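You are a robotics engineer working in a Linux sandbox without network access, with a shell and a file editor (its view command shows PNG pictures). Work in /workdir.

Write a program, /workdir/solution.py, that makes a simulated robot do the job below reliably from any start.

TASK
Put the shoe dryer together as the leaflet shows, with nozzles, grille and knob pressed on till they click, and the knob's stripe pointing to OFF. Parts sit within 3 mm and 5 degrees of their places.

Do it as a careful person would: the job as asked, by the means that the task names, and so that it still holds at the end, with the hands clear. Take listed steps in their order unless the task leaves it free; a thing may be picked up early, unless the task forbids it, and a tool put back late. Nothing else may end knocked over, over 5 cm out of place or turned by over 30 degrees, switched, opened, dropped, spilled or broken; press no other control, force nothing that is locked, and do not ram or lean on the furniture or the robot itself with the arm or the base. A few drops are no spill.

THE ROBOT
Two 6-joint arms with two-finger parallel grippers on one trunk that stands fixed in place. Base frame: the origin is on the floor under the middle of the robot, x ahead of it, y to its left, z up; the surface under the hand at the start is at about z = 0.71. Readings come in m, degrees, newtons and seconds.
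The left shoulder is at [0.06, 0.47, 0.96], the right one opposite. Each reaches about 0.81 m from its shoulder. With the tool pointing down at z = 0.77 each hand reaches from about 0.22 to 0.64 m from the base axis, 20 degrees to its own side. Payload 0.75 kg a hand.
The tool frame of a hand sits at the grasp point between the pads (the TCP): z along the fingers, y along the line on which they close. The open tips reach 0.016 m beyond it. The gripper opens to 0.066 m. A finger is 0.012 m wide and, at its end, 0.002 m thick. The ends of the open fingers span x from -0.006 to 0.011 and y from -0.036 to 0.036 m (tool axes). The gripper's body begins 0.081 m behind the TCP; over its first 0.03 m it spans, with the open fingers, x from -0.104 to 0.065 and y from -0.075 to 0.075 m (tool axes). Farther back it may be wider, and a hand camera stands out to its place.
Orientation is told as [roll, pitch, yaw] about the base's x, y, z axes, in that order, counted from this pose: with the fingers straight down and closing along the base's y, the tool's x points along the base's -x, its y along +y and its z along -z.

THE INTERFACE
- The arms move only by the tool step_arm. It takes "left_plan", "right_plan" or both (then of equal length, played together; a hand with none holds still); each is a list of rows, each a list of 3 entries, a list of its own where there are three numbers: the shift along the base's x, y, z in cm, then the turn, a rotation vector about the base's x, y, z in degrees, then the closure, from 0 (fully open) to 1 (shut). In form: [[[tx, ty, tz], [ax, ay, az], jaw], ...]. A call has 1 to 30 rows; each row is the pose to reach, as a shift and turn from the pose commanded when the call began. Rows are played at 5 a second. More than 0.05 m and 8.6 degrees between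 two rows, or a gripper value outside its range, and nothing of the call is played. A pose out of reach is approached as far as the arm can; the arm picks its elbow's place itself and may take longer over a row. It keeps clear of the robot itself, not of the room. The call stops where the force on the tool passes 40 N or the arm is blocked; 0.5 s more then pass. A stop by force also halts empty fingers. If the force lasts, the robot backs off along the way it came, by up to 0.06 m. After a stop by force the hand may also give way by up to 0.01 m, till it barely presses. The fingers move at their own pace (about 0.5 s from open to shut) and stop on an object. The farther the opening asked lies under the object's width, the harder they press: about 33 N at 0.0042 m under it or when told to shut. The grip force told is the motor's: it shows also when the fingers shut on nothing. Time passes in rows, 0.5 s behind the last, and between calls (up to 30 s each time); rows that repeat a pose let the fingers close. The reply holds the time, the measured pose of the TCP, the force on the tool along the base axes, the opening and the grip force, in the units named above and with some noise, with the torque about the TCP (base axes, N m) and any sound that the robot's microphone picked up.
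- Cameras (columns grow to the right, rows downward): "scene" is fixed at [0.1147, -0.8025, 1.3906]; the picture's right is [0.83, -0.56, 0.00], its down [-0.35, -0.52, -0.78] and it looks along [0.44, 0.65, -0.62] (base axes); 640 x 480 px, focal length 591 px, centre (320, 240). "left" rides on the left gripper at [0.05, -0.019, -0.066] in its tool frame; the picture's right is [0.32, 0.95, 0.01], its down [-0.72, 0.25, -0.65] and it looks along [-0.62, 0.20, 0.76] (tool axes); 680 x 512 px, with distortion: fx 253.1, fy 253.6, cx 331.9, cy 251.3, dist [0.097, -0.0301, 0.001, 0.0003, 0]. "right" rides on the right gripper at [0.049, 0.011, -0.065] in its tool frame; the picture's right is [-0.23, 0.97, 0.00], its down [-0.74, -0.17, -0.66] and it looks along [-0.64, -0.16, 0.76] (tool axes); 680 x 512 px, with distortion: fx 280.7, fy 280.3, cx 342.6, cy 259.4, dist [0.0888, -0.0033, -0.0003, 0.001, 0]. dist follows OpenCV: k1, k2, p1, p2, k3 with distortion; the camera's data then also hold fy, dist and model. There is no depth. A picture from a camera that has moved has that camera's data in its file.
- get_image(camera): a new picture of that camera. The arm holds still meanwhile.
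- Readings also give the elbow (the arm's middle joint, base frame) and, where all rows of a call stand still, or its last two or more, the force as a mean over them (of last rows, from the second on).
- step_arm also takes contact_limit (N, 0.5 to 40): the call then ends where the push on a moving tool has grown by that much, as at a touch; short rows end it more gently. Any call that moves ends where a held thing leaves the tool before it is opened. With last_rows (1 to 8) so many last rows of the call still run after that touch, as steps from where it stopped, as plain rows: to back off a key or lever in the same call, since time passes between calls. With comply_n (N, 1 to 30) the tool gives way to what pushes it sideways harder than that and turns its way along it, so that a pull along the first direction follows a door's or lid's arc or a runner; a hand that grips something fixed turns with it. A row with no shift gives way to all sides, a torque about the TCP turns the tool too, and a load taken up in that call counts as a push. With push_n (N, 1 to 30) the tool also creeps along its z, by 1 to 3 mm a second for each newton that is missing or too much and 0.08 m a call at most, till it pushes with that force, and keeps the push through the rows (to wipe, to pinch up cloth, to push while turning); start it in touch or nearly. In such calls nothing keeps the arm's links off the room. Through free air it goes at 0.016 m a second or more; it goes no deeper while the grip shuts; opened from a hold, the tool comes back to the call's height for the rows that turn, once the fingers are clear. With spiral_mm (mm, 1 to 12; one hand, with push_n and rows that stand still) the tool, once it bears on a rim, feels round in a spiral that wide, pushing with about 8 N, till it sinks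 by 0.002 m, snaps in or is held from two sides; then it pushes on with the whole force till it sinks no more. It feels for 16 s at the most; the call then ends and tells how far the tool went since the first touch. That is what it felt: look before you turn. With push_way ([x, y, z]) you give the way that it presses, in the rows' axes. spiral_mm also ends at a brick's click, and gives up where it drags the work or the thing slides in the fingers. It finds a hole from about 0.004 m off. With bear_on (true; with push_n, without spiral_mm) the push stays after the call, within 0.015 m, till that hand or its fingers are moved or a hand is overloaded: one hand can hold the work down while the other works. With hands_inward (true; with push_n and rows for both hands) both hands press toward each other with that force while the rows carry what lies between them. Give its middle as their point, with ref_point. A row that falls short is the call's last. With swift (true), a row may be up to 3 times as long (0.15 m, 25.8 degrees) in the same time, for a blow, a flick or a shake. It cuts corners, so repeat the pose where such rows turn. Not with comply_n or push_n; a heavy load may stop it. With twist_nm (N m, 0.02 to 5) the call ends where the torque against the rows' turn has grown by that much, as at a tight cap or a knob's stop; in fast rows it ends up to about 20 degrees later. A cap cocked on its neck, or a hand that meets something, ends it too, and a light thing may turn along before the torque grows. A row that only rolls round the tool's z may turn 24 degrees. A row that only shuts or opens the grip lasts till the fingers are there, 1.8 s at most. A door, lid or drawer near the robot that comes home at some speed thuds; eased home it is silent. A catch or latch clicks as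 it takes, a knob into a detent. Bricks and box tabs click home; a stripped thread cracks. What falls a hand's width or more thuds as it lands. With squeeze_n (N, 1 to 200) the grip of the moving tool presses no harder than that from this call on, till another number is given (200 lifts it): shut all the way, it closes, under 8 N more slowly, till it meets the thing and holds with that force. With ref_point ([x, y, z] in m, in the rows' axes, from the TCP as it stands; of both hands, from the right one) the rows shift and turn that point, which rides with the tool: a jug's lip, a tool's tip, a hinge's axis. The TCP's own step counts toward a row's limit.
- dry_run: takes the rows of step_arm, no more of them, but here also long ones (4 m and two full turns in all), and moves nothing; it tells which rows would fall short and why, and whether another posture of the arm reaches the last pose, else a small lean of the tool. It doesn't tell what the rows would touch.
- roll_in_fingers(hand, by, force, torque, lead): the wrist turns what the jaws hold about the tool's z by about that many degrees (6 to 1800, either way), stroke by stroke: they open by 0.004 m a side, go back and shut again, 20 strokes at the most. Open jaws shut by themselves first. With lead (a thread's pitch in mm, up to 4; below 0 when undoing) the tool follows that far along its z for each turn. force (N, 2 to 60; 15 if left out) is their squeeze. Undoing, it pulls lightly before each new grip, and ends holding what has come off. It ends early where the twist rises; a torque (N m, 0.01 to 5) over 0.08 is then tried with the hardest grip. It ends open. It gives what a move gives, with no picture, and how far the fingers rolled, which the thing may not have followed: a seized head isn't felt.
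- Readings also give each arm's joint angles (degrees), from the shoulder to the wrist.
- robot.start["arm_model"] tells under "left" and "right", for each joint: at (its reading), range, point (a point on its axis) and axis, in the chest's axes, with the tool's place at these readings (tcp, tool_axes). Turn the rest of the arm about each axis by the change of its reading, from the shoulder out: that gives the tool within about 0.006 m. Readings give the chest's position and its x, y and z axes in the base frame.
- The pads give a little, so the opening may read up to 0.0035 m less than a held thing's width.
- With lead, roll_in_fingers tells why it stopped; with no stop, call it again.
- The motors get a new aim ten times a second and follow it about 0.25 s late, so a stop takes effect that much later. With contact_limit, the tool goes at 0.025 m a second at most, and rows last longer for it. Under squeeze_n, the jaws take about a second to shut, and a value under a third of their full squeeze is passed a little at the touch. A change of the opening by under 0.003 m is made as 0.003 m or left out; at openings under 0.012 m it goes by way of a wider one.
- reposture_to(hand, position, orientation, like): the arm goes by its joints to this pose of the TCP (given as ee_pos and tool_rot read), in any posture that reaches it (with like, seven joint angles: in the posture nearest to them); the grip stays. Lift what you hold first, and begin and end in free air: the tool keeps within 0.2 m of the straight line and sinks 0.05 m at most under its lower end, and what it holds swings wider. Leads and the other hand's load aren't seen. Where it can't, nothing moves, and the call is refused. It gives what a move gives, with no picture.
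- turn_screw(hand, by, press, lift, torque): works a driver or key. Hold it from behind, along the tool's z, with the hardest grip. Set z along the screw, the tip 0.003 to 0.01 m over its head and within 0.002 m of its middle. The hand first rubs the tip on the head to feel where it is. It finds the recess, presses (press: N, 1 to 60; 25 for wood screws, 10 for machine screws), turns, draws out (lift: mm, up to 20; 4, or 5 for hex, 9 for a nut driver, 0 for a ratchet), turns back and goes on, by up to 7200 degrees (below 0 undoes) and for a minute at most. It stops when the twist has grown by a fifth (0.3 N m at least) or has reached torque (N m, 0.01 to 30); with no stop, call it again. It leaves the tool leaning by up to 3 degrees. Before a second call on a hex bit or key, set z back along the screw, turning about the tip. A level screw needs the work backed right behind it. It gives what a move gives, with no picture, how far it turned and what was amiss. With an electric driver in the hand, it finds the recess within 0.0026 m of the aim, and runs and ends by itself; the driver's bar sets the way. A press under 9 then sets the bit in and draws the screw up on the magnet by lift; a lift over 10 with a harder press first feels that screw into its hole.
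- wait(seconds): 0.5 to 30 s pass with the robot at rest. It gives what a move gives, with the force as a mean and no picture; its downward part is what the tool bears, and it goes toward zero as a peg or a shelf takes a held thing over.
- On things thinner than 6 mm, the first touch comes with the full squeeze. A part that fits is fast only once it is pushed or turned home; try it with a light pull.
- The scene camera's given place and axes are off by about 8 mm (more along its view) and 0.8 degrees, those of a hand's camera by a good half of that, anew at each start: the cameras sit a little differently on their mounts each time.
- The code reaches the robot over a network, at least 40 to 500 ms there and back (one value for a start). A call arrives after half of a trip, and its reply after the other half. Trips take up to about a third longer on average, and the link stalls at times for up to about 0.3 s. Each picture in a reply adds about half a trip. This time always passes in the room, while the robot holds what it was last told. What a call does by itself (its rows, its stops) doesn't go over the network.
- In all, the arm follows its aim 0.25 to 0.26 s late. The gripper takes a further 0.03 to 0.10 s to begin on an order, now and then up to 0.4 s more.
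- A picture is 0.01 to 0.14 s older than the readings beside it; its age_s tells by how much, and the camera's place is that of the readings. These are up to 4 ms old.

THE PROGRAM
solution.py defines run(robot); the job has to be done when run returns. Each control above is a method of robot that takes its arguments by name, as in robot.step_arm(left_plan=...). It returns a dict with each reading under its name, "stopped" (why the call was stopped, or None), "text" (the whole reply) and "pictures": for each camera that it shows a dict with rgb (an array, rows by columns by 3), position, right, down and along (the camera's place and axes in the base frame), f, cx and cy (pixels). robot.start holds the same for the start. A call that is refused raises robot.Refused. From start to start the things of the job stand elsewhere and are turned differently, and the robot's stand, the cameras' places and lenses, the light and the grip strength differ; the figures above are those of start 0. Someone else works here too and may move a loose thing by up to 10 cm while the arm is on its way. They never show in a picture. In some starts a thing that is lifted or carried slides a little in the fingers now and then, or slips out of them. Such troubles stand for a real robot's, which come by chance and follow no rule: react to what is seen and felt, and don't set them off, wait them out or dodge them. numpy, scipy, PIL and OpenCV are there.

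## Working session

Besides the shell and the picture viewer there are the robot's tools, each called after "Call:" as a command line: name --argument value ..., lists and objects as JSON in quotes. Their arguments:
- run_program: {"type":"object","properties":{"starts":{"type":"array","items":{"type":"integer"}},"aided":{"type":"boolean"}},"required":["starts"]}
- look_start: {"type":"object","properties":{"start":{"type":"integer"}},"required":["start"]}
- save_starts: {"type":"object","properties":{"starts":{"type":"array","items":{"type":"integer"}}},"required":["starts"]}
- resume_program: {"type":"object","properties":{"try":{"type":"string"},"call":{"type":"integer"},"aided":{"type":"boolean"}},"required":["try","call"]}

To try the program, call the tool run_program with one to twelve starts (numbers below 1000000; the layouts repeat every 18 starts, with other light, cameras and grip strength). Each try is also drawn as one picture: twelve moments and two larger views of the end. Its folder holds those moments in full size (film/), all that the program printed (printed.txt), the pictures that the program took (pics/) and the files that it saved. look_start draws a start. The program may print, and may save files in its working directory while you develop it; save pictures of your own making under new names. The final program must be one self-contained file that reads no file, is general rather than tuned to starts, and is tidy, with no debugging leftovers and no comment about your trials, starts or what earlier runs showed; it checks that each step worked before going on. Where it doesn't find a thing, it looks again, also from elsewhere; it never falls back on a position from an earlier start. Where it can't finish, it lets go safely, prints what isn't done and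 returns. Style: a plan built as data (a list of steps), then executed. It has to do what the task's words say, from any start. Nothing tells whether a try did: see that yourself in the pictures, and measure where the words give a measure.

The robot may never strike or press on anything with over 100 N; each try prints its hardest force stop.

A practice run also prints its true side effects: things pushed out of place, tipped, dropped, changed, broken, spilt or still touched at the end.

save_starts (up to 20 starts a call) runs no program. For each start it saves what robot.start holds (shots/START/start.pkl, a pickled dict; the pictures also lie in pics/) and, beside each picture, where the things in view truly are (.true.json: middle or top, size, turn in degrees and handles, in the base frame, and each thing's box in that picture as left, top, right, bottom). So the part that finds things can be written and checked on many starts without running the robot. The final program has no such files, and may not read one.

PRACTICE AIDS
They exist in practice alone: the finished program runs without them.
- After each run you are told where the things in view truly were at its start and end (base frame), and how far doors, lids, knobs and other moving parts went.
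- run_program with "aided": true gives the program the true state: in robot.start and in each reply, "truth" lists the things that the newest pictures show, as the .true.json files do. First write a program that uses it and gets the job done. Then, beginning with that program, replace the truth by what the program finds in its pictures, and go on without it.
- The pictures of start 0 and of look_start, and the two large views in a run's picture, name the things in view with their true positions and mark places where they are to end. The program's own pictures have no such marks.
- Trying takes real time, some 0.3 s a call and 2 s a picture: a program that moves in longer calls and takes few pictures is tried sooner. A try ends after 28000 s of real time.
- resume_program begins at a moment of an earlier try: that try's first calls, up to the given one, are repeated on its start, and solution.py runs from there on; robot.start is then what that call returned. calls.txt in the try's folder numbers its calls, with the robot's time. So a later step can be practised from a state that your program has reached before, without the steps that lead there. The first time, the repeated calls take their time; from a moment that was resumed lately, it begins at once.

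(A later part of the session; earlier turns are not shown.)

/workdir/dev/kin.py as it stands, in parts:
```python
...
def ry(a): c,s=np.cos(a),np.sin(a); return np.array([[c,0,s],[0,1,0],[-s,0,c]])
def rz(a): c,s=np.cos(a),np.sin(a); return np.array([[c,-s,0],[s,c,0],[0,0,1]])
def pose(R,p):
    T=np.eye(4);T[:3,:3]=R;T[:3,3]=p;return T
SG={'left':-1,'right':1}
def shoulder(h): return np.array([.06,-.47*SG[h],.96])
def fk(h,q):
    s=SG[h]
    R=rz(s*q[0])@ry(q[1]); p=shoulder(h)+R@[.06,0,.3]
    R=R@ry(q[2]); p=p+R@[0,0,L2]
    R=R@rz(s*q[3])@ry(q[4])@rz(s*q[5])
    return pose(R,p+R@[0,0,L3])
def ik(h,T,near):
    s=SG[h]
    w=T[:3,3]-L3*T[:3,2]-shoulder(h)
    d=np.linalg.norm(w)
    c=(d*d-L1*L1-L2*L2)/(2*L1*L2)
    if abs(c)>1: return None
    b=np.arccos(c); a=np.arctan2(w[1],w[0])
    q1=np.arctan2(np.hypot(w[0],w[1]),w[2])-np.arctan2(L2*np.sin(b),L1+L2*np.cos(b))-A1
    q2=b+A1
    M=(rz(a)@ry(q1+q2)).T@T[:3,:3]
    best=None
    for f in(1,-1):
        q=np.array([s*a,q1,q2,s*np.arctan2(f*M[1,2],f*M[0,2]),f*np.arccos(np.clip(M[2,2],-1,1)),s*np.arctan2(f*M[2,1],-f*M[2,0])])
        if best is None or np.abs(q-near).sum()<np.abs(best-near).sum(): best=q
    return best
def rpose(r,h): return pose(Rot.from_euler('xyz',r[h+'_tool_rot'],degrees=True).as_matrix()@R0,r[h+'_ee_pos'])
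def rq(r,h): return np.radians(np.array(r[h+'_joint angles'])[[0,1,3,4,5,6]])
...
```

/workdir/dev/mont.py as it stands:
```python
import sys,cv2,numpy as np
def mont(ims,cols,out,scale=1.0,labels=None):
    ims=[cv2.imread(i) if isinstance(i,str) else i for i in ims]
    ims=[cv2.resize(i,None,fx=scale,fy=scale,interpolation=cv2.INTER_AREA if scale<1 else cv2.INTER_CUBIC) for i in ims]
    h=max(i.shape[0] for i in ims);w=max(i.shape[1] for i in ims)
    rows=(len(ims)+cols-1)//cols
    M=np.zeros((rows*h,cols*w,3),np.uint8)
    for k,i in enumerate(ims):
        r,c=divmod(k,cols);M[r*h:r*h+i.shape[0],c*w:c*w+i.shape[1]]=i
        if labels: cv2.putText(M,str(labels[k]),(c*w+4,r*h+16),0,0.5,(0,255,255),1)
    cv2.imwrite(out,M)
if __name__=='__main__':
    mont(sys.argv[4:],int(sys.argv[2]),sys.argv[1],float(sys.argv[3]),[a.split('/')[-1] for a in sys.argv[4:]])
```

View /workdir/view/a.png

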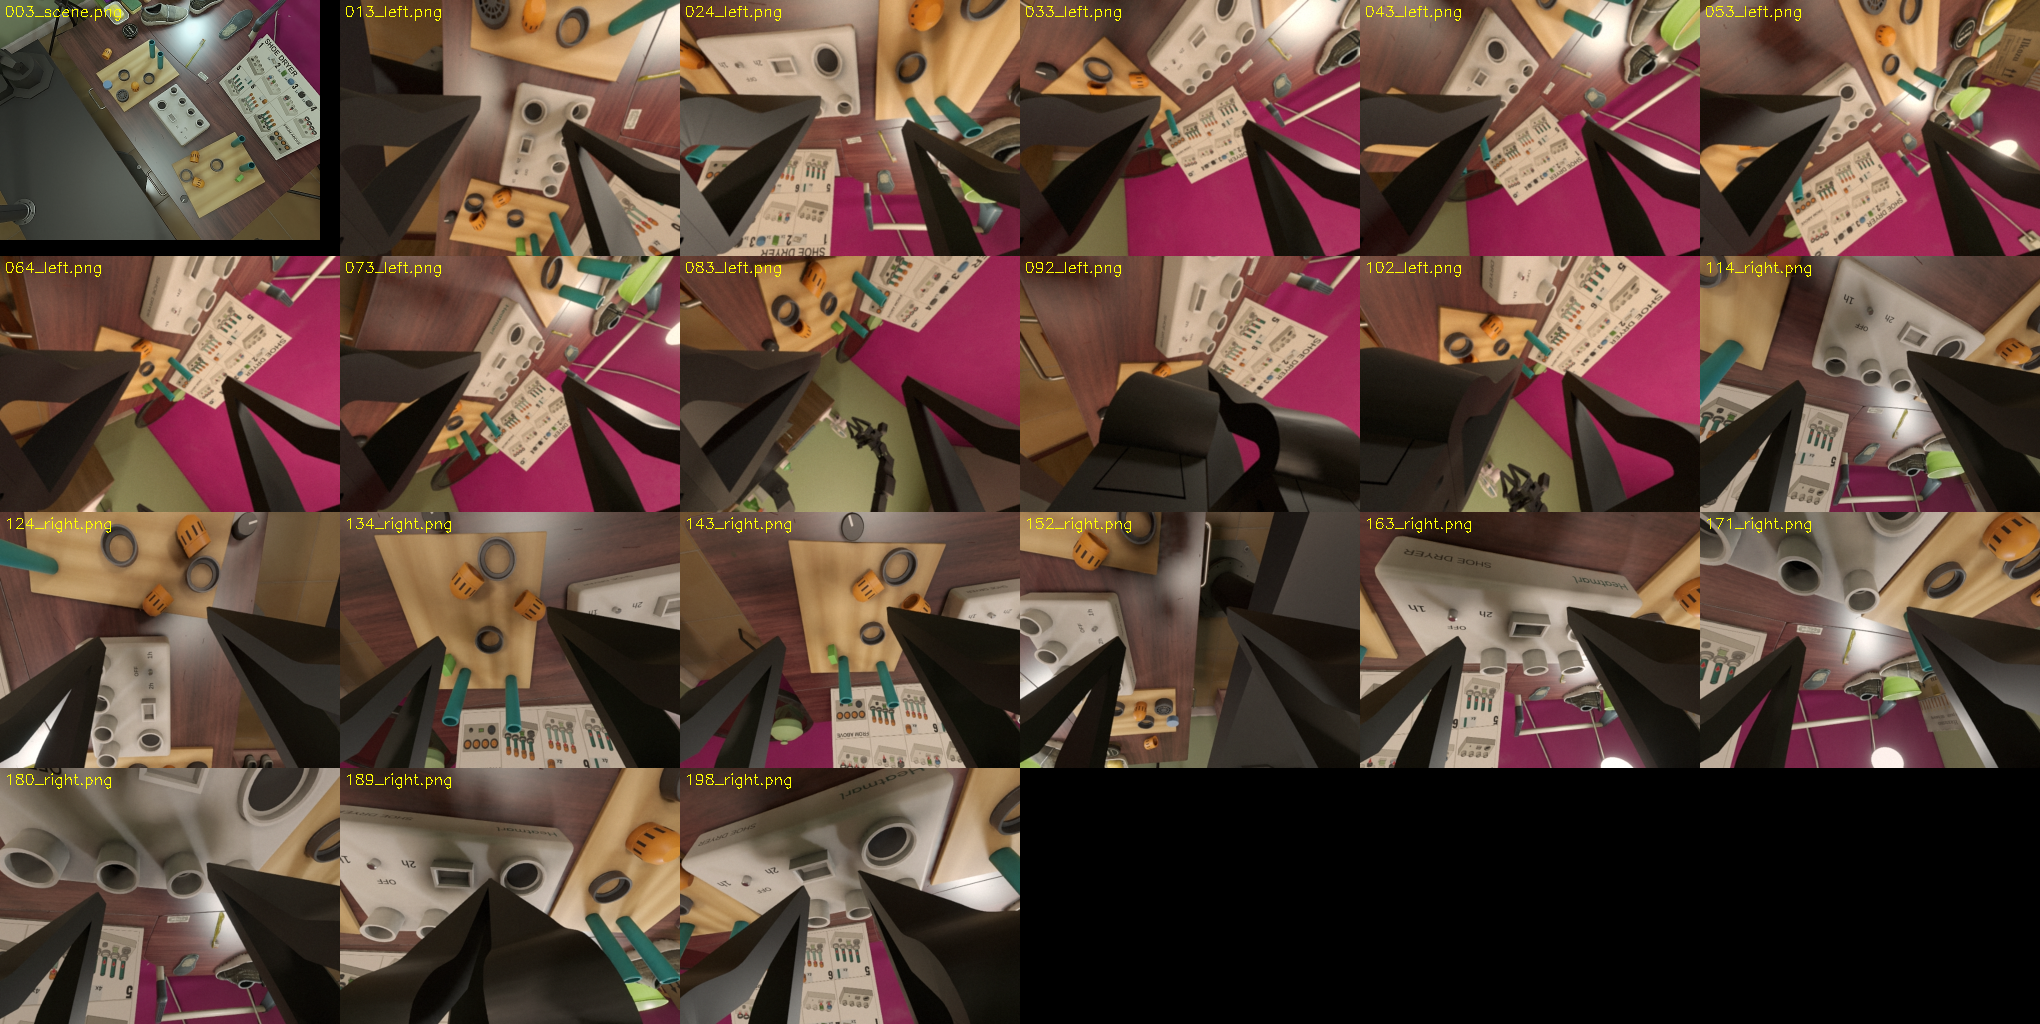

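```bash
cd /workdir; head -3 runs/007_start14/printed.txt | cut -c1-250; python3 - <<'E'
import sys,pickle,glob;sys.path.insert(0,'dev')
from kin import *
np.set_printoptions(precision=1,suppress=True,linewidth=200,floatmode='fixed',sign=' ')
A=pickle.load(open('runs/007_start14/log.pkl','rb'))
h='left'
for a in A[:16]:
    if a['tag'][:3]!='pic': print(a['tag'],a['time_s'],np.degrees(a['qc'][h]),np.degrees(rq(a,h)),[l[:150] for l in a['text'].split('\n') if 'reach' in l or 'longer' in l])
h='right'
for a in A[84:120]:
    if a['tag'][:3]!='pic': print(a['tag'],a['time_s'],np.degrees(a['qc'][h]),np.degrees(rq(a,h)-a['qc'][h]))
E
```

```text
!! far None ['left hand out of reach, approached as far as the arm can: row 2 (row 2: joint 4 at its end (1 is at the shoulder); short by 0.013 m and 3.0 degrees)']
!! far None ['left hand out of reach, approached as far as the arm can: row 5 (row 5: joint 4, 5 at its end (1 is at the shoulder); short by 0.027 m and 7.0 degrees)']
!! far None ['left hand out of reach, approached as far as the arm can: row 1 (row 1: joint 4, 5 at its end (1 is at the shoulder); short by 0.005 m and 5.0 degrees)']
sync 1.7 [-16.7 -20.6 119.3   0.3  71.3  -1.8] [-16.4 -18.9 118.9   0.1  71.8  -1.9] []
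sync 4.2 [-16.7 -20.6 119.3   0.3  71.3  -1.8] [-16.6 -19.0 119.0   0.1  71.8  -2.0] []
far 7.0 [   2.2    8.9  106.2    8.8   70.3   54.9] [   2.0    9.1  106.7    8.6   70.6   54.5] []
far 10.5 [ 14.8  20.0  89.3   2.6  98.9   5.2] [ 14.7  20.1  90.0   2.8  98.4   5.6] []
far 12.8 [ 25.7  32.5  66.0   6.3  89.6  37.3] [ 25.6  32.6  67.3   6.1  89.9  36.9] []
far 17.5 [ 53.1  50.9  31.7  -8.4 107.4 -40.3] [ 53.1  51.4  32.4  -8.3 107.1 -40.3] []
far 22.7 [ 50.3  34.1  66.1 -33.0  75.2  85.7] [ 50.3  37.1  65.7 -32.2  75.5  85.0] []
far 28.2 [  17.2   15.5  100.4 -143.5  -51.7  101.2] [ 17.3  18.0 100.2  36.0  52.0 -78.7] []
far 34.8 [51.6 36.0 54.8 -6.5 81.7 41.6] [  51.7   36.8   54.5  173.3  -82.3 -138.2] []
up 114.9 [-16.7 -20.6 119.3   0.3  71.3  -1.8] [ 0.1  1.7 -0.2 -0.0  0.4  0.1]
 120.0 [-16.7 -20.6 119.3   0.3  71.3  -1.8] [ 0.1  1.7 -0.2 -0.0  0.4  0.1]
far 123.5 [  47.0   28.0   72.1    3.3  101.7    8.6] [-0.4 -0.1  1.1 -0.2 -0.4 -0.5]
far 126.9 [ 23.3  12.3  94.2 -17.8  46.0  34.2] [ 0.4  2.5 -0.8  0.3  1.1 -0.5]
far 129.6 [  3.7  22.5  84.4   0.3  78.0   3.0] [ 0.1 -0.0  1.0 -0.1 -0.6 -0.0]
far 133.0 [43.1 28.7 76.7 -0.8 63.1  3.8] [-0.4  0.2  0.8  0.1  0.4 -0.1]
far 136.4 [ 12.6 -13.0 129.8 -18.6  45.9  47.1] [ 0.6  1.6 -0.3  0.2  0.6 -0.3]
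far 141.9 [ 32.9  22.8  88.6  35.2  64.0 -89.3] [-0.1  0.1  1.0 -0.6 -0.6  0.5]
far 147.0 [  39.0   43.6   39.5    5.7  103.9   38.6] [-0.2  0.3  1.0  0.2 -0.2 -0.5]
far 151.4 [ 45.2  30.1  71.3 -16.2  88.6 -57.7] [-0.3  3.0 -0.5  0.3  0.2  0.4]
far 156.1 [ 57.8  36.3  69.8 -31.7  54.1  63.3] [-0.2  0.4  0.4  0.6  0.9 -0.8]
far 160.2 [ 11.1  18.0  94.0  -0.6  69.2 -24.9] [ 0.2  2.4  0.0 -0.3 -0.2  0.3]
far 162.2 [24.7 13.7 96.8 -0.4 82.6 -1.6] [-0.3  2.4 -0.4 -0.2 -0.3 -0.2]
far 164.5 [ 34.5  13.6  98.6   1.4  70.0  30.1] [-0.2  2.3 -0.1  0.1  0.7 -0.5]
far 167.2 [ 14.7 -11.0 124.5   7.9  40.7 -16.4] [ 0.5  1.7 -0.1 -0.8  0.5  1.1]
far 170.6 [59.1 28.3 71.6 -5.0 76.4 53.8] [-0.1 -0.1  1.1  0.2 -0.5 -0.4]
far 174.3 [ 20.2  16.4  98.7 -31.4  52.1  73.4] [ 0.3  2.9 -0.9  0.6  0.8 -0.4]
far 177.1 [ 27.7 -10.9 126.4  -2.5  58.9  22.1] [-0.3  1.8 -0.3 -0.4 -0.3  0.3]
far 180.1 [ -7.6 -18.7 141.3  37.0  39.0 -70.1] [ 0.1  1.7 -0.3 -0.5  0.5  0.3]
```

```bash
cd /workdir; sed -i 's/for f in(1,-1):/for f in(1,):/' dev/kin.py; cat > dev/cam.py <<'E'
import cv2,numpy as np
from kin import *
class Cam:
    def __init__(s,p):
        s.rgb=p['rgb']; s.f=np.array([p['f'],p.get('fy',p['f'])]); s.c=np.array([p['cx'],p['cy']])+OFF; s.d=np.array(p.get('dist',np.zeros(5)),float)
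        U,_,V=np.linalg.svd(np.array([p['right'],p['down'],p['along']]).T)
        s.T=pose(U@V,p['position']); s.K=np.array([[s.f[0],0,s.c[0]],[0,s.f[1],s.c[1]],[0,0,1]])
    def norm(s,uv): return cv2.undistortPointsIter(np.asarray(uv,float).reshape(-1,1,2),s.K,s.d,None,None,(3,50,1e-7)).reshape(-1,2)
    def pix(s,P):
        z=np.maximum(P[...,2],1e-4);x=P[...,0]/z;y=P[...,1]/z;r=np.minimum(x*x+y*y,3.2);k1,k2,p1,p2,k3=s.d
        g=1+r*(k1+r*(k2+r*k3))
        return np.stack([x*g+2*p1*x*y+p2*(r+2*x*x),y*g+p1*(r+2*y*y)+2*p2*x*y],-1)*s.f+s.c
    def proj(s,P,T=None):
        T=s.T if T is None else T
        return s.pix((np.asarray(P)-T[:3,3])@T[:3,:3])
OFF=-0.5
E
cat > dev/sfm.py <<'E'
import sys,pickle,time
from cam import *
import scipy.sparse as sp
run=sys.argv[1]
L=[r for r in pickle.load(open(f'runs/{run}/log.pkl','rb')) if r['tag'].startswith('pic') and r['cam']!='scene']
C=[Cam(r['pictures'][r['cam']]) for r in L]
sift=cv2.SIFT_create(contrastThreshold=.012,edgeThreshold=8)
masks={}
for h in SG:
    st=np.array([c.rgb.max(2) for c,r in zip(C,L) if r['cam']==h and r[h+'_gripper_width']>.06])
    masks[h]=cv2.dilate((np.percentile(st,85,axis=0)<85).astype('u1'),np.ones((9,9)))
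F=[]
for c,r in zip(C,L):
    h=r['cam'];g=cv2.cvtColor(c.rgb,cv2.COLOR_RGB2GRAY)
    m=masks[h].copy()
    if r[h+'_gripper_width']<.06: m[190:]=1
    out=[]
    k,d=sift.detectAndCompute(g,1-m); out.append((np.array([a.pt for a in k])-.25,d))
    X,Y=np.meshgrid(np.arange(.15,.95,.0008),np.arange(-.6,.65,.0008))
    planes=[np.stack([X,Y,X*0+.73],-1)]
    a,b=np.meshgrid(np.arange(0,.45,.001),np.arange(-.7,.2,.001))
    planes.append(np.stack([.66+a*.64,b,.69+a*.77],-1))
    for P in planes:
        Pc=(P-c.T[:3,3])@c.T[:3,:3];uv=c.pix(Pc).astype('f4')
        w=cv2.remap(g,uv,None,cv2.INTER_CUBIC);wm=cv2.remap(1-m,uv,None,0)*(Pc[...,2]>.02)*(np.linalg.norm(Pc,axis=-1)<.6)
        k,d=sift.detectAndCompute(w,cv2.erode(wm.astype('u1'),np.ones((9,9))))
        if len(k)<3: out.append((np.zeros((0,2)),np.zeros((0,128),'f4')));continue
        pt=(np.array([a.pt for a in k])-.25)
        Q=P[0,0]+pt[:,:1]*(P[0,1]-P[0,0])+pt[:,1:]*(P[1,0]-P[0,0])
        out.append((c.proj(Q),d))
    F.append([(uv,c.norm(uv) if len(uv) else uv,np.sqrt(d/d.sum(1,keepdims=True))) for uv,d in out])
par={}
def find(a):
    while par.setdefault(a,a)!=a: par[a]=par[par[a]];a=par[a]
    return a
for i in range(len(C)):
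    for j in range(i):
        M=[]
        for t in range(3):
            a,b=F[i][t],F[j][t]
            if len(a[0])<3 or len(b[0])<3: continue
            S=a[2]@b[2].T; m=S.argmax(1);ar=np.arange(len(m));s1=S[ar,m];back=S.argmax(0);S[ar,m]=0;s2=S.max(1)
            ok=(back[m]==ar)&((1-s1)<.55*(1-s2))&(s1>.88)
            M+=[(t,u,m[u],*a[1][u],*b[1][m[u]]) for u in np.nonzero(ok)[0]]
        if len(M)<12: continue
        M=np.array(M)
        E,inl=cv2.findEssentialMat(M[:,3:5].copy(),M[:,5:7].copy(),np.eye(3),cv2.USAC_DEFAULT,.999,1.0/260)
        if E is None or inl.sum()<12: continue
        Rn=C[j].T[:3,:3].T@C[i].T[:3,:3];R1,R2,_=cv2.decomposeEssentialMat(E[:3])
        if min(Rot.from_matrix(R@Rn.T).magnitude() for R in(R1,R2))>.3: continue
        for t,u,v in M[inl.ravel()>0,:3].astype(int): par[find((i,t,u))]=find((j,t,v))
tr={}
for a in list(par): tr.setdefault(find(a),[]).append(a)
tr=[t for t in tr.values() if len(t)>=3 and len({a[0] for a in t})==len(t)]
obs=np.array([(k,i,*F[i][t][0][u]) for k,T in enumerate(tr) for i,t,u in T])
pickle.dump(obs,open(f'runs/{run}/obs.pkl','wb'));print(len(tr),len(obs))
E
cat > dev/ba.py <<'E'
import sys,pickle
import cam
if len(sys.argv)>2: cam.OFF=float(sys.argv[2])
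from cam import *
import scipy.sparse as sp
run=sys.argv[1]
L=[r for r in pickle.load(open(f'runs/{run}/log.pkl','rb')) if r['tag'].startswith('pic') and r['cam']!='scene']
C=[Cam(r['pictures'][r['cam']]) for r in L]
obs=pickle.load(open(f'runs/{run}/obs.pkl','rb'))
pi,ci=obs[:,0].astype(int),obs[:,1].astype(int);n=len(C);m=pi.max()+1
xy=np.zeros((len(obs),2))
for i in range(n):
    if (ci==i).any(): xy[ci==i]=C[i].norm(obs[ci==i,2:])
T=np.array([c.T for c in C]);T0=T.copy()
ray=np.c_[xy,np.ones(len(xy))];ray/=np.linalg.norm(ray,axis=1)[:,None]
def skew(v):
    o=np.zeros(v.shape+(3,));o[:,0,1]=-v[:,2];o[:,0,2]=v[:,1];o[:,1,0]=v[:,2];o[:,1,2]=-v[:,0];o[:,2,0]=-v[:,1];o[:,2,1]=v[:,0];return o
def tri():
    d=np.einsum('nij,nj->ni',T[ci,:3,:3],ray);M=np.eye(3)-d[:,:,None]*d[:,None]
    A=np.zeros((m,3,3));b=np.zeros((m,3));np.add.at(A,pi,M+1e-4*np.eye(3));np.add.at(b,pi,np.einsum('nij,nj->ni',M,T[ci,:3,3])+1e-4*(T[ci,:3,3]+.4*d))
    return np.linalg.solve(A,b[...,None])[...,0]
P=tri()
for it in range(45):
    if it in(5,10,15): P=tri()
    R=T[ci,:3,:3];Pc=np.einsum('nji,nj->ni',R,P[pi]-T[ci,:3,3]);d=np.linalg.norm(Pc,axis=1);u=Pc/d[:,None]
    r=(u-ray)*260;e=np.linalg.norm(r,axis=1);sc=max(.6,20*.75**it)
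    w=np.sqrt(1/(1+(e/sc)**2)**(1 if it<25 else 2))*260
    D=(np.eye(3)-u[:,:,None]*u[:,None])/d[:,None,None]*w[:,None,None]
    Jp=D@R.transpose(0,2,1);Jc=np.concatenate([-Jp,D@skew(Pc)],2);rw=(u-ray)*w[:,None]
    Hc=np.zeros((n,6,6));np.add.at(Hc,ci,Jc.transpose(0,2,1)@Jc);gc=np.zeros((n,6));np.add.at(gc,ci,np.einsum('nij,ni->nj',Jc,rw))
    Hi=Hc.copy()
    pw=np.array([1/.1]*3+[1/.4]*3)**2
    dv=np.c_[T[:,:3,3]-T0[:,:3,3],Rot.from_matrix(T0[:,:3,:3].transpose(0,2,1)@T[:,:3,:3]).as_rotvec()]
    Hc+=np.diag(pw)*(30 if it<20 else 2);gc+=dv*pw
    Hp=np.zeros((m,3,3));np.add.at(Hp,pi,Jp.transpose(0,2,1)@Jp);Hp+=np.eye(3)*30;gp=np.zeros((m,3));np.add.at(gp,pi,np.einsum('nij,ni->nj',Jp,rw))
    Wb=Jc.transpose(0,2,1)@Jp
    I=(ci[:,None,None]*6+np.arange(6)[None,:,None])+np.zeros((1,1,3),int);J=pi[:,None,None]*3+np.arange(3)[None,None]+np.zeros((1,6,1),int)
    W=sp.csr_matrix((Wb.ravel(),(I.ravel(),J.ravel())),shape=(6*n,3*m));Vi=sp.bsr_matrix((np.linalg.inv(Hp),np.arange(m),np.arange(m+1)))
    S=sp.block_diag(list(Hc)).toarray()-(W@Vi@W.T).toarray()
    dc=-np.linalg.solve(S,gc.ravel()-W@(Vi@gp.ravel()));dp=-(Vi@(gp.ravel()+W.T@dc)).reshape(-1,3);dc=dc.reshape(-1,6)
    P+=dp*np.minimum(1,.05/(1e-9+np.linalg.norm(dp,axis=1)))[:,None];T[:,:3,3]+=dc[:,:3];T[:,:3,:3]=T[:,:3,:3]@Rot.from_rotvec(dc[:,3:]).as_matrix()
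cnt=np.bincount(ci[e<1],minlength=n)
print('median',np.median(e),'inl',(e<1).mean(),cnt)
sig=np.array([np.sqrt(np.diag(np.linalg.inv(H+1e-3*np.eye(6)))[:3].sum())*.4 for H in Hi])
pickle.dump(dict(T=T,T0=T0,P=P,cnt=cnt,sig=sig,L=[{k:v for k,v in r.items() if k!='pictures'} for r in L]),open(f'runs/{run}/ba.pkl','wb'))
E
export OMP_NUM_THREADS=1; time ( (python3 dev/sfm.py 007_start14; python3 dev/ba.py 007_start14 0;python3 dev/ba.py 007_start14) & (python3 dev/sfm.py 007_start32; python3 dev/ba.py 007_start32) ; wait; python3 dev/sfm.py 007_start17; python3 dev/ba.py 007_start17)
```

```text
4987 30019
5034 30323
median 0.18326197286662835 inl 0.8453979146540525 [ 29  37  82 138 205 259 791 720 818 853 414 596 595 391  88 630  75 714
 800 722 549 610 629 491 572 205 292 487 459 391 242 151 295 454 483 309
 462 487 418 293  55 339  90 309  55  57 247  32 521 229  86 182 351 372
  90 197 191  77 189  83 283  42 337 286 352 352  14 237 484 320   0 271
 423 283 164  14  95 269 162   2]
median 0.2082540256637906 inl 0.8428585562114567 [  5   3   9 142 219  93 655 516 620 618 394 469 453 330  68 454  34 636
 664 644 498 467 440 433 538 237 372 378 429 362 236 196 350 512 529 303
 539 491 403 366  74 393 133 421  59  81 388  58 704 273 121 212 544 511
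  95 299 309 117 172  51 409  59 389 401 394 456  22 284 620 398   0 309
 582 287 196  14 108 324 186   0]
median 0.20811142073661681 inl 0.8432542954193186 [  5   3   9 143 219  93 653 518 619 617 395 468 453 330  67 452  35 638
 663 645 499 465 440 432 539 236 370 379 429 361 240 194 351 513 525 302
 538 491 405 365  74 393 135 420  59  82 391  58 705 274 119 215 543 509
  95 299 310 116 172  53 410  59 387 403 393 459  22 284 623 398   0 309
 583 289 196  14 108 325 187   0]
5756 32911
median 0.18975135470550725 inl 0.8373188295706603 [ 30  29 104 178 273 230 695 712 774 815 424 589 540 313  72 564  73 588
 624 688 530 516 527 380 536 380 240 490 451 529 165 398 240 338 455 257
 442 564 470 340 546 102 192 217 111 413  83 618 874  13 201 282 174 194
 179  89 267 662  37 394 435 106 352 318  81 530  67 440 163 144  29 492
 333 433 441  22 374 435 126  25]
real	4m14.413s
user	5m40.277s
sys	0m38.034s
```

```bash
cd /workdir; cat > dev/errfit.py <<'E'
import sys,pickle
from cam import *
from scipy.optimize import least_squares
np.set_printoptions(precision=2,suppress=True,linewidth=200,floatmode='fixed',sign=' ')
def se(v): return pose(Rot.from_rotvec(v[3:]).as_matrix(),v[:3])
def load(run):
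    B=pickle.load(open(f'runs/{run}/ba.pkl','rb'));D=[]
    prev={}
    for i,r in enumerate(B['L']):
        h=r['cam'];q=rq(r,h);dq=q-prev.get(h,q);prev[h]=q
        if B['cnt'][i]>60 and B['sig'][i]<.0008: D.append(dict(i=i,h=h,q=q,dq=dq,T=B['T'][i],X=np.linalg.inv(fk(h,q))@B['T0'][i],T0=B['T0'][i],tcp=rpose(r,h)))
    return B,D
def torq(h,q):
    def U(q):
        s=SG[h];R=ry(q[1]);e=R@[.06,0,.3];R=R@ry(q[2]);w=e+R@[0,0,.3];T=fk(h,q)
        return 9.81*(.79*e[2]*.7+.74*(e[2]+w[2])/2+.7*(w[2]+.11*T[2,2]-.02*T[2,0]))
    return np.array([-(U(q+1e-5*np.eye(6)[j])-U(q))/1e-5 for j in range(6)])
def fit(D,terms):
    for d in D: d['tq']=torq(d['h'],d['q'])
    nb=6*len(terms)
    def model(x,d):
        o=7+(nb if d['h']=='right' else 0);v={t:x[o+6*k:o+6*k+6] for k,t in enumerate(terms)};z=np.zeros(6)
        q=d['q']+v.get('off',z)+v.get('grav',z)*d['tq']+v.get('lash',z)*np.tanh(d['tq']/.05)+v.get('dir',z)*np.tanh(d['dq']/.02)+v.get('gain',z)*d['q']+v.get('sin',z)*np.sin(d['q'])+v.get('cos',z)*np.cos(d['q'])
        S=pose(np.eye(3),shoulder(d['h']))
        return S@se(v.get('base',z))@np.linalg.inv(S)@fk(d['h'],q)@se(v.get('mount',z))@d['X']
    def true(x,d):
        T=se(x[:6])@d['T'];T[:3,3]*=1+x[6];return T
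    def err(x):
        o=[]
        for d in D:
            A=model(x,d);T=true(x,d)
            Z=rz(-SG[d['h']]*d['q'][0])
            o.append(np.r_[Z@(T[:3,3]-A[:3,3])*1e3,Z@Rot.from_matrix(T[:3,:3]@A[:3,:3].T).as_rotvec(degrees=True)])
        return np.array(o)
    sg=np.concatenate([[.005]*3+[.008]*3 if t=='mount' else [.03]*6 for t in terms]*2)
    s=least_squares(lambda x:np.r_[(err(x)*[1,1,1,5,5,5]).ravel(),x[7:]/sg*.5],np.zeros(7+2*nb),loss='soft_l1',max_nfev=15)
    E=err(s.x)
    print(terms,'scale %.4f'%s.x[6])
    for h in SG: print('  rms',h,np.sqrt((E[[d['h']==h for d in D]]**2).mean(0)))
    return s.x,E
if __name__=='__main__':
  for run in sys.argv[1:]:
    B,D=load(run);print(run,len(D))
    for terms in(['mount','off'],['mount','off','grav'],['mount','off','grav','lash','dir'],['mount','off','grav','lash','dir','gain','base']):
        x,E=fit(D,terms)
        if len(terms)>=5 or len(terms)==2:
            for k,t in enumerate(terms): print('     ',t.ljust(5),*[x[7:].reshape(2,-1,6)[a,k]*(np.array([1e3]*3+[57.3]*3) if t in('mount','base') else 57.3) for a in(0,1)])
E
OMP_NUM_THREADS=1 python3 dev/errfit.py 007_start14 007_start32 007_start17
```

```text
007_start14 66
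['mount', 'off'] scale 0.1338
  rms left [ 2.56  2.52  2.60  0.08  0.07  0.07]
  rms right [ 3.23  6.67  2.32  0.23  0.09  0.09]
      mount [-4.14  5.00  1.68 -0.11 -0.06  0.50] [-3.57  0.67  1.26  0.42  0.40  0.10]
      off   [ 1.04  0.29 -0.31 -2.07 -0.05 -0.54] [ 0.41 -0.32  0.37  0.24  1.74  0.13]
['mount', 'off', 'grav'] scale 0.0753
  rms left [ 5.49  5.06  4.21  0.09  0.07  0.10]
  rms right [  7.04  15.38   3.10   0.28   0.17   0.09]
['mount', 'off', 'grav', 'lash', 'dir'] scale 0.1942
  rms left [ 0.85  1.67  5.09  0.11  0.10  0.07]
  rms right [ 2.02  2.45  5.57  0.14  0.06  0.06]
      mount [-4.02  4.16 -0.05 -0.15  0.19  0.34] [ 1.59 -0.99  3.14  0.25  0.37 -0.08]
      off   [ 1.33  0.47 -0.14 -1.16  0.01 -0.38] [-0.20 -0.01 -0.31  0.22  1.70 -0.08]
      grav  [-0.00 -0.05 -0.06 -0.39 -0.13  0.15] [ 0.00  0.00  0.18 -0.14 -0.16 -0.00]
      lash  [ 0.00  0.47 -0.14 -1.00 -0.07  0.32] [-0.00 -0.01 -0.31 -0.02 -0.04 -0.01]
      dir   [-0.04  0.03 -0.00  0.01 -0.00 -0.01] [-0.04  0.04  0.06  0.01  0.02 -0.01]
['mount', 'off', 'grav', 'lash', 'dir', 'gain', 'base'] scale 0.1745
  rms left [ 1.87  1.77  4.51  0.14  0.14  0.18]
  rms right [ 2.30  3.93  4.21  0.09  0.35  0.50]
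      mount [-5.93  3.51 -6.79 -0.09 -0.12  0.42] [ 0.77  2.92 -1.09  0.18  0.16 -0.19]
      off   [ 0.83  0.38  0.05 -1.21 -0.02 -0.47] [ 0.82  0.50  0.51  0.22  0.80 -0.21]
      grav  [-0.00 -0.07  0.35 -0.72 -0.15  0.17] [ 0.00 -0.19  0.75 -0.08 -0.12  0.00]
      lash  [ 0.00  0.38  0.05 -1.08 -0.13  0.58] [-0.00  0.50  0.51 -0.04  0.04  0.02]
      dir   [-0.03 -0.04 -0.04 -0.00 -0.03 -0.04] [-0.03 -0.08 -0.03  0.03  0.05 -0.03]
      gain  [-1.52 -0.39 -1.00  0.02 -0.38 -0.05] [-1.96 -0.84 -1.74  0.12 -0.04 -0.35]
      base  [ 3.71 -6.03 47.64  0.22 -0.15 -0.83] [16.38 -1.84 53.59 -0.60  0.11  0.82]
007_start32 68
['mount', 'off'] scale 0.1800
  rms left [ 1.70  2.45  1.35  0.04  0.07  0.04]
  rms right [ 1.72  5.20  1.93  0.14  0.09  0.04]
      mount [-10.47  -4.28   6.99   0.27   0.36   0.77] [ 9.67 -2.37 -4.59  0.08  0.09 -0.34]
      off   [ 1.31  0.10  0.18 -2.27 -0.05 -0.85] [-0.45 -0.32  0.25  0.20  1.68 -0.36]
['mount', 'off', 'grav'] scale 0.1556
  rms left [ 0.49  0.90  0.54  0.07  0.11  0.06]
  rms right [ 1.32  1.07  1.80  0.19  0.10  0.06]
['mount', 'off', 'grav', 'lash', 'dir'] scale 0.0406
  rms left [ 6.69  7.35  4.00  0.23  0.09  0.23]
  rms right [  8.24  16.84   3.01   0.27   0.33   0.10]
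      mount [-9.00  1.32 13.96  0.09  0.50  0.64] [ -5.62   4.09 -10.73   0.35   0.27  -0.13]
      off   [ 0.78  0.02 -0.02 -1.01  0.02 -0.65] [ 0.84  0.20  0.04  0.24  0.83 -0.13]
      grav  [ 0.00 -0.05  0.09 -0.35  0.05  0.04] [ 0.00 -0.14  0.33 -0.02  0.08 -0.00]
      lash  [ 0.00  0.02 -0.02 -0.68  0.02  0.26] [-0.00  0.20  0.04 -0.01  0.41 -0.01]
      dir   [-0.15 -0.01 -0.09  0.02 -0.02 -0.06] [-0.06  0.02 -0.22 -0.01 -0.05 -0.01]
['mount', 'off', 'grav', 'lash', 'dir', 'gain', 'base'] scale 0.1416
  rms left [ 0.95  1.07  0.98  0.12  0.11  0.10]
  rms right [ 1.40  1.62  1.71  0.09  0.18  0.34]
      mount [-8.35 -3.36  5.16  0.33  0.65  0.60] [ 6.20 -1.26 -9.73  0.07  0.02 -0.44]
      off   [ 0.57  0.36  0.03 -2.09  0.09 -0.67] [ 0.62  0.46  0.40  0.13  0.82 -0.49]
      grav  [ 0.00 -0.08  0.09 -0.62 -0.15  0.14] [ 0.00 -0.10  0.26 -0.07  0.09 -0.00]
      lash  [ 0.00  0.36  0.03 -0.28 -0.04  0.57] [ 0.00  0.46  0.40 -0.09  0.06 -0.00]
      dir   [ 0.03 -0.03 -0.02  0.00 -0.00 -0.02] [-0.03 -0.00  0.10  0.02  0.05 -0.03]
      gain  [-0.95 -0.26 -0.66  0.06 -0.16  0.01] [-1.25 -0.65 -1.10  0.13  0.05 -0.21]
      base  [ 2.23 -0.98 40.79  0.66 -0.18 -0.57] [12.73  1.76 44.23 -0.31  0.21  0.62]
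007_start17 71
['mount', 'off'] scale 0.1420
  rms left [ 0.81  1.22  1.00  0.10  0.07  0.06]
  rms right [ 1.36  1.07  1.25  0.14  0.10  0.05]
      mount [-0.43 -3.93 -2.56 -0.31  0.23  0.14] [ 0.19 -0.97 -6.93 -0.29 -0.07  1.59]
      off   [ 0.15 -0.40  0.25  0.07 -0.08 -0.16] [ 1.13  0.66 -0.22 -2.41 -0.49  1.67]
['mount', 'off', 'grav'] scale 0.1493
  rms left [ 0.30  0.86  0.85  0.08  0.10  0.04]
  rms right [ 0.81  0.51  0.56  0.08  0.09  0.04]
['mount', 'off', 'grav', 'lash', 'dir'] scale 0.1491
  rms left [ 0.40  1.05  0.60  0.08  0.11  0.06]
  rms right [ 1.02  0.45  0.53  0.08  0.11  0.05]
      mount [-0.76 -3.57 -3.71 -0.25  0.30  0.11] [ 2.62 -2.16 -3.03 -0.37  0.09  1.49]
      off   [ 0.09 -0.24 -0.16  0.20 -0.03 -0.12] [ 0.94  0.64 -0.47 -2.42 -0.37  1.58]
      grav  [-0.00  0.09  0.06 -0.19 -0.01  0.07] [-0.00 -0.06  0.07 -0.23  0.16  0.00]
      lash  [-0.00 -0.24 -0.16 -0.19 -0.04  0.12] [-0.00  0.64 -0.47  0.04 -0.12  0.05]
      dir   [-0.00 -0.04  0.01 -0.02 -0.02 -0.01] [ 0.00 -0.01 -0.04 -0.00 -0.02 -0.02]
['mount', 'off', 'grav', 'lash', 'dir', 'gain', 'base'] scale 0.0432
  rms left [ 4.71  3.63  3.38  0.07  0.11  0.15]
  rms right [ 6.50  7.99  3.43  0.24  0.30  0.23]
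      mount [-0.76  0.75  3.60 -0.15  0.09  0.15] [ -4.05  -6.38 -11.30  -0.44   0.62   1.01]
      off   [ 0.16 -0.10  0.13  0.23  0.02 -0.15] [ 0.36  0.20  0.07 -1.59 -0.14  1.03]
      grav  [-0.00 -0.14  0.52 -0.06  0.00  0.03] [ 0.00 -0.24  0.44 -0.04  0.01  0.00]
      lash  [ 0.00 -0.10  0.13 -0.03 -0.05  0.23] [-0.00  0.20  0.07 -0.28 -0.07  0.01]
      dir   [-0.09 -0.01 -0.03  0.03  0.01 -0.05] [-0.11  0.07  0.01 -0.06 -0.09  0.00]
      gain  [-0.71  0.04 -0.42 -0.06 -0.09  0.01] [-0.36 -0.28 -0.87  0.07  0.05 -0.16]
      base  [  2.39 -15.81  20.79   0.06   0.24  -0.16] [-2.51 13.31  4.02 -0.65  0.02  0.36]
```

```bash
cd /workdir; python3 - <<'E'
s=open('dev/errfit.py').read()
s=s.replace("""    s=least_squares(lambda x:np.r_[(err(x)*[1,1,1,5,5,5]).ravel(),x[7:]/sg*.5],np.zeros(7+2*nb),loss='soft_l1',max_nfev=15)
    E=err(s.x)
""","""    class s: x=np.zeros(7+2*nb)
    w=np.ones((len(D),1))
    for it in range(7):
        f=lambda x:np.r_[(err(x)*[1,1,1,5,5,5]*w).ravel(),x[7:]/sg*.4]
        r=f(s.x);J=np.array([(f(s.x+1e-6*e)-r)/1e-6 for e in np.eye(len(s.x))]).T
        s.x=s.x-np.linalg.lstsq(J,r,rcond=None)[0]
        if it>1: n=np.linalg.norm(err(s.x)*[1,1,1,5,5,5],axis=1);w=(1/np.sqrt(1+(n/np.median(n)/2)**4))[:,None]
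    E=err(s.x)
""").replace("np.sqrt((E[[d['h']==h for d in D]]**2).mean(0))","1.48*np.median(abs(E[[d['h']==h for d in D]]),0)")
s=s.replace("['mount','off','grav','lash','dir'],['mount','off','grav','lash','dir','gain','base'])","['mount','off','grav','dir'],['mount','off','grav','dir','gain','base'])").replace("len(terms)>=5 or len(terms)==2","len(terms)!=3")
open('dev/errfit.py','w').write(s)
E
OMP_NUM_THREADS=1 python3 dev/errfit.py 007_start14 007_start32 007_start17
```

```text
007_start14 66
['mount', 'off'] scale 0.1829
  rms left [ 0.40  0.22  0.42  0.05  0.04  0.04]
  rms right [ 0.23  0.26  0.40  0.12  0.07  0.04]
      mount [-4.76  3.14 -1.14 -0.11 -0.24  0.08] [ 0.83  0.56  3.79  0.18  0.36 -0.02]
      off   [ 0.93  0.64 -0.46 -2.27 -0.05 -1.17] [-0.35  0.04 -0.08  0.14  1.57 -0.22]
['mount', 'off', 'grav'] scale 0.1826
  rms left [ 0.36  0.23  0.45  0.04  0.04  0.04]
  rms right [ 0.16  0.22  0.34  0.13  0.04  0.04]
['mount', 'off', 'grav', 'dir'] scale 0.1827
  rms left [ 0.38  0.24  0.44  0.04  0.05  0.04]
  rms right [ 0.16  0.26  0.31  0.10  0.05  0.04]
      mount [-4.66  3.35 -1.10 -0.11 -0.22  0.08] [ 0.69  0.50  3.70  0.18  0.36 -0.02]
      off   [ 0.95  0.90 -0.33 -2.19 -0.04 -1.11] [-0.35  0.05 -0.48  0.14  1.61 -0.23]
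      grav  [-0.00 -0.03 -0.06 -0.16 -0.07  0.53] [ 0.00  0.00  0.13  0.03 -0.22  0.06]
      dir   [-0.01 -0.00 -0.01 -0.01  0.01 -0.00] [ 0.00  0.01  0.03 -0.01  0.02  0.01]
['mount', 'off', 'grav', 'dir', 'gain', 'base'] scale 0.1818
  rms left [ 0.26  0.18  0.23  0.03  0.02  0.03]
  rms right [ 0.13  0.23  0.25  0.04  0.02  0.02]
      mount [-4.97  4.04 -1.21 -0.07 -0.19  0.08] [ 0.87  0.21  4.06  0.22  0.18 -0.02]
      off   [ 0.28  0.90 -0.30 -2.07 -0.02 -1.07] [ 0.08 -0.20 -0.33  0.05  1.55 -0.25]
      grav  [-0.00 -0.03 -0.00 -0.06  0.13  0.84] [ 0.00 -0.00  0.06 -0.25  0.01 -0.03]
      dir   [-0.01 -0.00  0.01 -0.00  0.01  0.01] [ 0.00 -0.00  0.00 -0.00  0.00  0.01]
      gain  [-0.05  0.00 -0.05 -0.00 -0.01 -0.02] [-0.05  0.03  0.03 -0.21  0.04 -0.04]
      base  [-3.76 -0.45 -0.49  0.08 -0.33 -0.28] [ 3.76  0.45  0.49 -0.05  0.33  0.08]
007_start32 68
['mount', 'off'] scale 0.1507
  rms left [ 0.33  0.22  0.26  0.04  0.04  0.03]
  rms right [ 0.43  0.38  0.40  0.12  0.10  0.04]
      mount [-9.37 -2.70  7.44  0.29  0.31  0.11] [ 6.15 -0.99 -6.03  0.03  0.28 -0.05]
      off   [ 0.93  0.51 -0.25 -2.21 -0.04 -1.55] [-0.26  0.10 -0.14  0.14  1.55 -0.77]
['mount', 'off', 'grav'] scale 0.1508
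  rms left [ 0.34  0.21  0.27  0.03  0.04  0.04]
  rms right [ 0.44  0.37  0.38  0.12  0.05  0.03]
['mount', 'off', 'grav', 'dir'] scale 0.1508
  rms left [ 0.33  0.20  0.24  0.03  0.04  0.04]
  rms right [ 0.41  0.30  0.41  0.11  0.06  0.03]
      mount [-9.25 -2.70  7.39  0.30  0.34  0.11] [ 6.08 -1.06 -6.27  0.04  0.25 -0.06]
      off   [ 0.94  0.54 -0.18 -2.17 -0.04 -1.53] [-0.27  0.11 -0.33  0.13  1.62 -0.78]
      grav  [ 0.00 -0.00 -0.03 -0.15 -0.09  0.23] [-0.00  0.00  0.05  0.09 -0.20  0.16]
      dir   [-0.01  0.00 -0.00 -0.00 -0.01 -0.00] [-0.01  0.01  0.03 -0.02  0.01 -0.01]
['mount', 'off', 'grav', 'dir', 'gain', 'base'] scale 0.1500
  rms left [ 0.31  0.22  0.36  0.03  0.02  0.03]
  rms right [ 0.16  0.19  0.29  0.02  0.03  0.02]
      mount [-9.41 -2.16  7.16  0.33  0.36  0.11] [ 6.35 -1.56 -5.58  0.13 -0.05 -0.06]
      off   [ 0.27  0.36 -0.19 -2.10 -0.01 -1.51] [ 0.08 -0.06  0.06  0.03  1.33 -0.84]
      grav  [ 0.00  0.01 -0.03 -0.10  0.06  0.66] [ 0.00 -0.01 -0.07  0.09  0.35  0.01]
      dir   [-0.01  0.00 -0.00  0.00  0.00 -0.00] [-0.01  0.00  0.00 -0.01 -0.01 -0.01]
      gain  [-0.05 -0.02  0.04 -0.01  0.02 -0.01] [-0.04  0.00  0.02 -0.01  0.13 -0.01]
      base  [-3.60 -0.78 -1.32  0.11 -0.32 -0.27] [ 3.60  0.78  1.32 -0.03  0.32  0.08]
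007_start17 71
['mount', 'off'] scale 0.1463
  rms left [ 0.32  0.26  0.32  0.02  0.03  0.03]
  rms right [ 0.47  0.20  0.22  0.04  0.04  0.03]
      mount [-1.33 -3.70 -4.27 -0.26  0.11  0.03] [ 2.21 -2.00 -1.49 -0.39  0.07  0.21]
      off   [ 0.02  0.49 -0.39 -0.05 -0.08 -0.47] [ 0.86  0.51 -0.25 -2.39 -0.65  2.94]
['mount', 'off', 'grav'] scale 0.1463
  rms left [ 0.36  0.25  0.34  0.03  0.03  0.03]
  rms right [ 0.44  0.22  0.25  0.04  0.03  0.03]
['mount', 'off', 'grav', 'dir'] scale 0.1463
  rms left [ 0.35  0.26  0.28  0.03  0.03  0.03]
  rms right [ 0.40  0.18  0.27  0.04  0.03  0.02]
      mount [-1.25 -3.62 -4.30 -0.27  0.10  0.03] [ 2.11 -2.05 -1.42 -0.40  0.03  0.21]
      off   [ 0.02  0.57 -0.74 -0.06 -0.08 -0.43] [ 0.87  0.54 -0.16 -2.40 -0.64  2.93]
      grav  [-0.00 -0.00  0.10  0.06 -0.06  0.57] [-0.00 -0.00 -0.03  0.17  0.04 -0.04]
      dir   [-0.01 -0.01  0.01  0.00 -0.01 -0.00] [ 0.01  0.01  0.01 -0.00  0.01 -0.00]
['mount', 'off', 'grav', 'dir', 'gain', 'base'] scale 0.1454
  rms left [ 0.17  0.20  0.24  0.02  0.02  0.02]
  rms right [ 0.29  0.17  0.20  0.02  0.02  0.02]
      mount [-0.88 -3.52 -4.34 -0.27  0.06  0.04] [ 2.25 -2.29 -1.67 -0.41  0.05  0.20]
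      off   [ 0.10  0.38 -0.19 -0.13 -0.11 -0.54] [ 0.23  0.10 -0.11 -2.42 -0.58  2.86]
      grav  [-0.00 -0.01  0.02  0.03 -0.08 -0.21] [ 0.00  0.03 -0.02 -0.03 -0.04 -0.03]
      dir   [-0.00 -0.00 -0.01 -0.00 -0.00 -0.00] [ 0.00 -0.00 -0.00 -0.01 -0.00 -0.01]
      gain  [ 0.00  0.00 -0.04  0.00 -0.06  0.00] [ 0.01 -0.14  0.00 -0.05 -0.03  0.01]
      base  [ 2.40 -1.47  0.47  0.03 -0.02 -0.10] [-2.40  1.47 -0.47 -0.06  0.02  0.23]
```

```bash
cd /workdir
cat > dev/mkviews.py <<'E'
from errfit import *
for run in sys.argv[1:]:
    B,D=load(run);x,E=fit(D,['mount','off','base'])
    L=[r for r in pickle.load(open(f'runs/{run}/log.pkl','rb')) if r['tag'].startswith('pic') and r['cam']!='scene']
    V=[]
    for d,e in zip(D,E):
        if np.linalg.norm(e[:3])>2: continue
        T=se(x[:6])@d['T'];T[:3,3]*=1+x[6]
        c=Cam(L[d['i']]['pictures'][d['h']]);c.T=T;c.h=d['h'];c.w=L[d['i']][d['h']+'_gripper_width'];c.i=d['i']
        c.X=se(x[7:].reshape(2,3,6)[int(d['h']=='right'),0])@np.linalg.inv(d['tcp'])@d['T0'];V.append(c)
    pickle.dump(V,open(f'runs/{run}/views.pkl','wb'));print(len(V),x[7:].reshape(2,3,6)*1e3)
E
OMP_NUM_THREADS=1 python3 dev/mkviews.py 007_start14 007_start32 007_start17
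cat > dev/ortho.py <<'E'
from cam import *
from mont import mont
import pickle
def zoom(c,P,half,n=400):
    z=np.array(P)-c.T[:3,3];d=np.linalg.norm(z);z/=d;x=np.cross(z,[0,0,1]);x/=np.linalg.norm(x);y=np.cross(z,x)
    a,b=np.meshgrid(*[np.linspace(-half,half,n)]*2)
    return cv2.remap(c.rgb[...,::-1],c.proj(P+a[...,None]*x+b[...,None]*y).astype('f4'),None,cv2.INTER_CUBIC)
def best(V,P,k):
    o=[]
    for c in V:
        uv=c.proj(P);Pc=(P-c.T[:3,3])@c.T[:3,:3]
        if Pc[2]>0 and 60<uv[0]<620 and 30<uv[1]<(260 if 270<uv[0]<420 and c.w>.06 else 165): o.append((np.linalg.norm(Pc),c.i,c))
    return [a[2] for a in sorted(o,key=lambda a:a[0])[:k]]
E
cd dev; python3 - <<'E'
from ortho import *
V=pickle.load(open('../runs/007_start14/views.pkl','rb'))+pickle.load(open('../runs/007_start32/views.pkl','rb'))
ims=[]
for P,hf in[((.52,-.05,.785),.035),((.447,.05,.77),.04),((.447,-.021,.77),.03),((.447,-.09,.77),.02)]:
    ims+=[zoom(c,np.array(P),hf) for c in best(V,np.array(P),10)[::2]]
mont(ims,5,'../view/a.png')
E
```

```text
['mount', 'off', 'base'] scale 0.1823
  rms left [ 0.26  0.17  0.34  0.03  0.02  0.03]
  rms right [ 0.18  0.22  0.30  0.05  0.02  0.02]
65 [[[ -4.93   3.89  -1.17  -0.81  -3.70   1.35]
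  [  4.39  10.32  -4.49 -37.51  -0.47 -19.04]
  [ -3.73  -0.76  -0.35   1.08  -5.80  -4.39]]

 [[  0.99   0.17   4.02   3.85   3.10  -0.32]
  [  0.88  -4.52  -1.14   0.71  27.95  -4.45]
  [  3.73   0.76   0.35  -0.61   5.84   0.88]]]
['mount', 'off', 'base'] scale 0.1504
  rms left [ 0.35  0.21  0.29  0.03  0.02  0.02]
  rms right [ 0.20  0.24  0.32  0.04  0.03  0.02]
67 [[[ -9.40  -2.24   7.31   5.89   5.96   1.89]
  [  4.38   8.55  -2.47 -37.53  -0.48 -26.59]
  [ -3.52  -0.89  -0.72   1.06  -6.16  -4.38]]

 [[  6.38  -1.53  -5.66   2.14  -0.28  -1.02]
  [  1.05  -3.46  -1.82   0.37  27.29 -14.39]
  [  3.52   0.89   0.72  -0.39   6.21   1.05]]]
['mount', 'off', 'base'] scale 0.1453
  rms left [ 0.21  0.18  0.30  0.02  0.02  0.02]
  rms right [ 0.26  0.18  0.21  0.02  0.03  0.03]
69 [[[ -0.96  -3.48  -4.45  -4.58   0.75   0.68]
  [  1.89   4.42  -3.57  -1.72  -1.67  -9.52]
  [  2.43  -1.46   0.21   1.11  -0.31  -1.89]]

 [[  2.28  -2.29  -1.73  -7.13   0.87   3.55]
  [  4.15   4.46  -3.05 -42.11 -10.97  49.94]
  [ -2.43   1.46  -0.21  -1.28   0.33   4.15]]]
```

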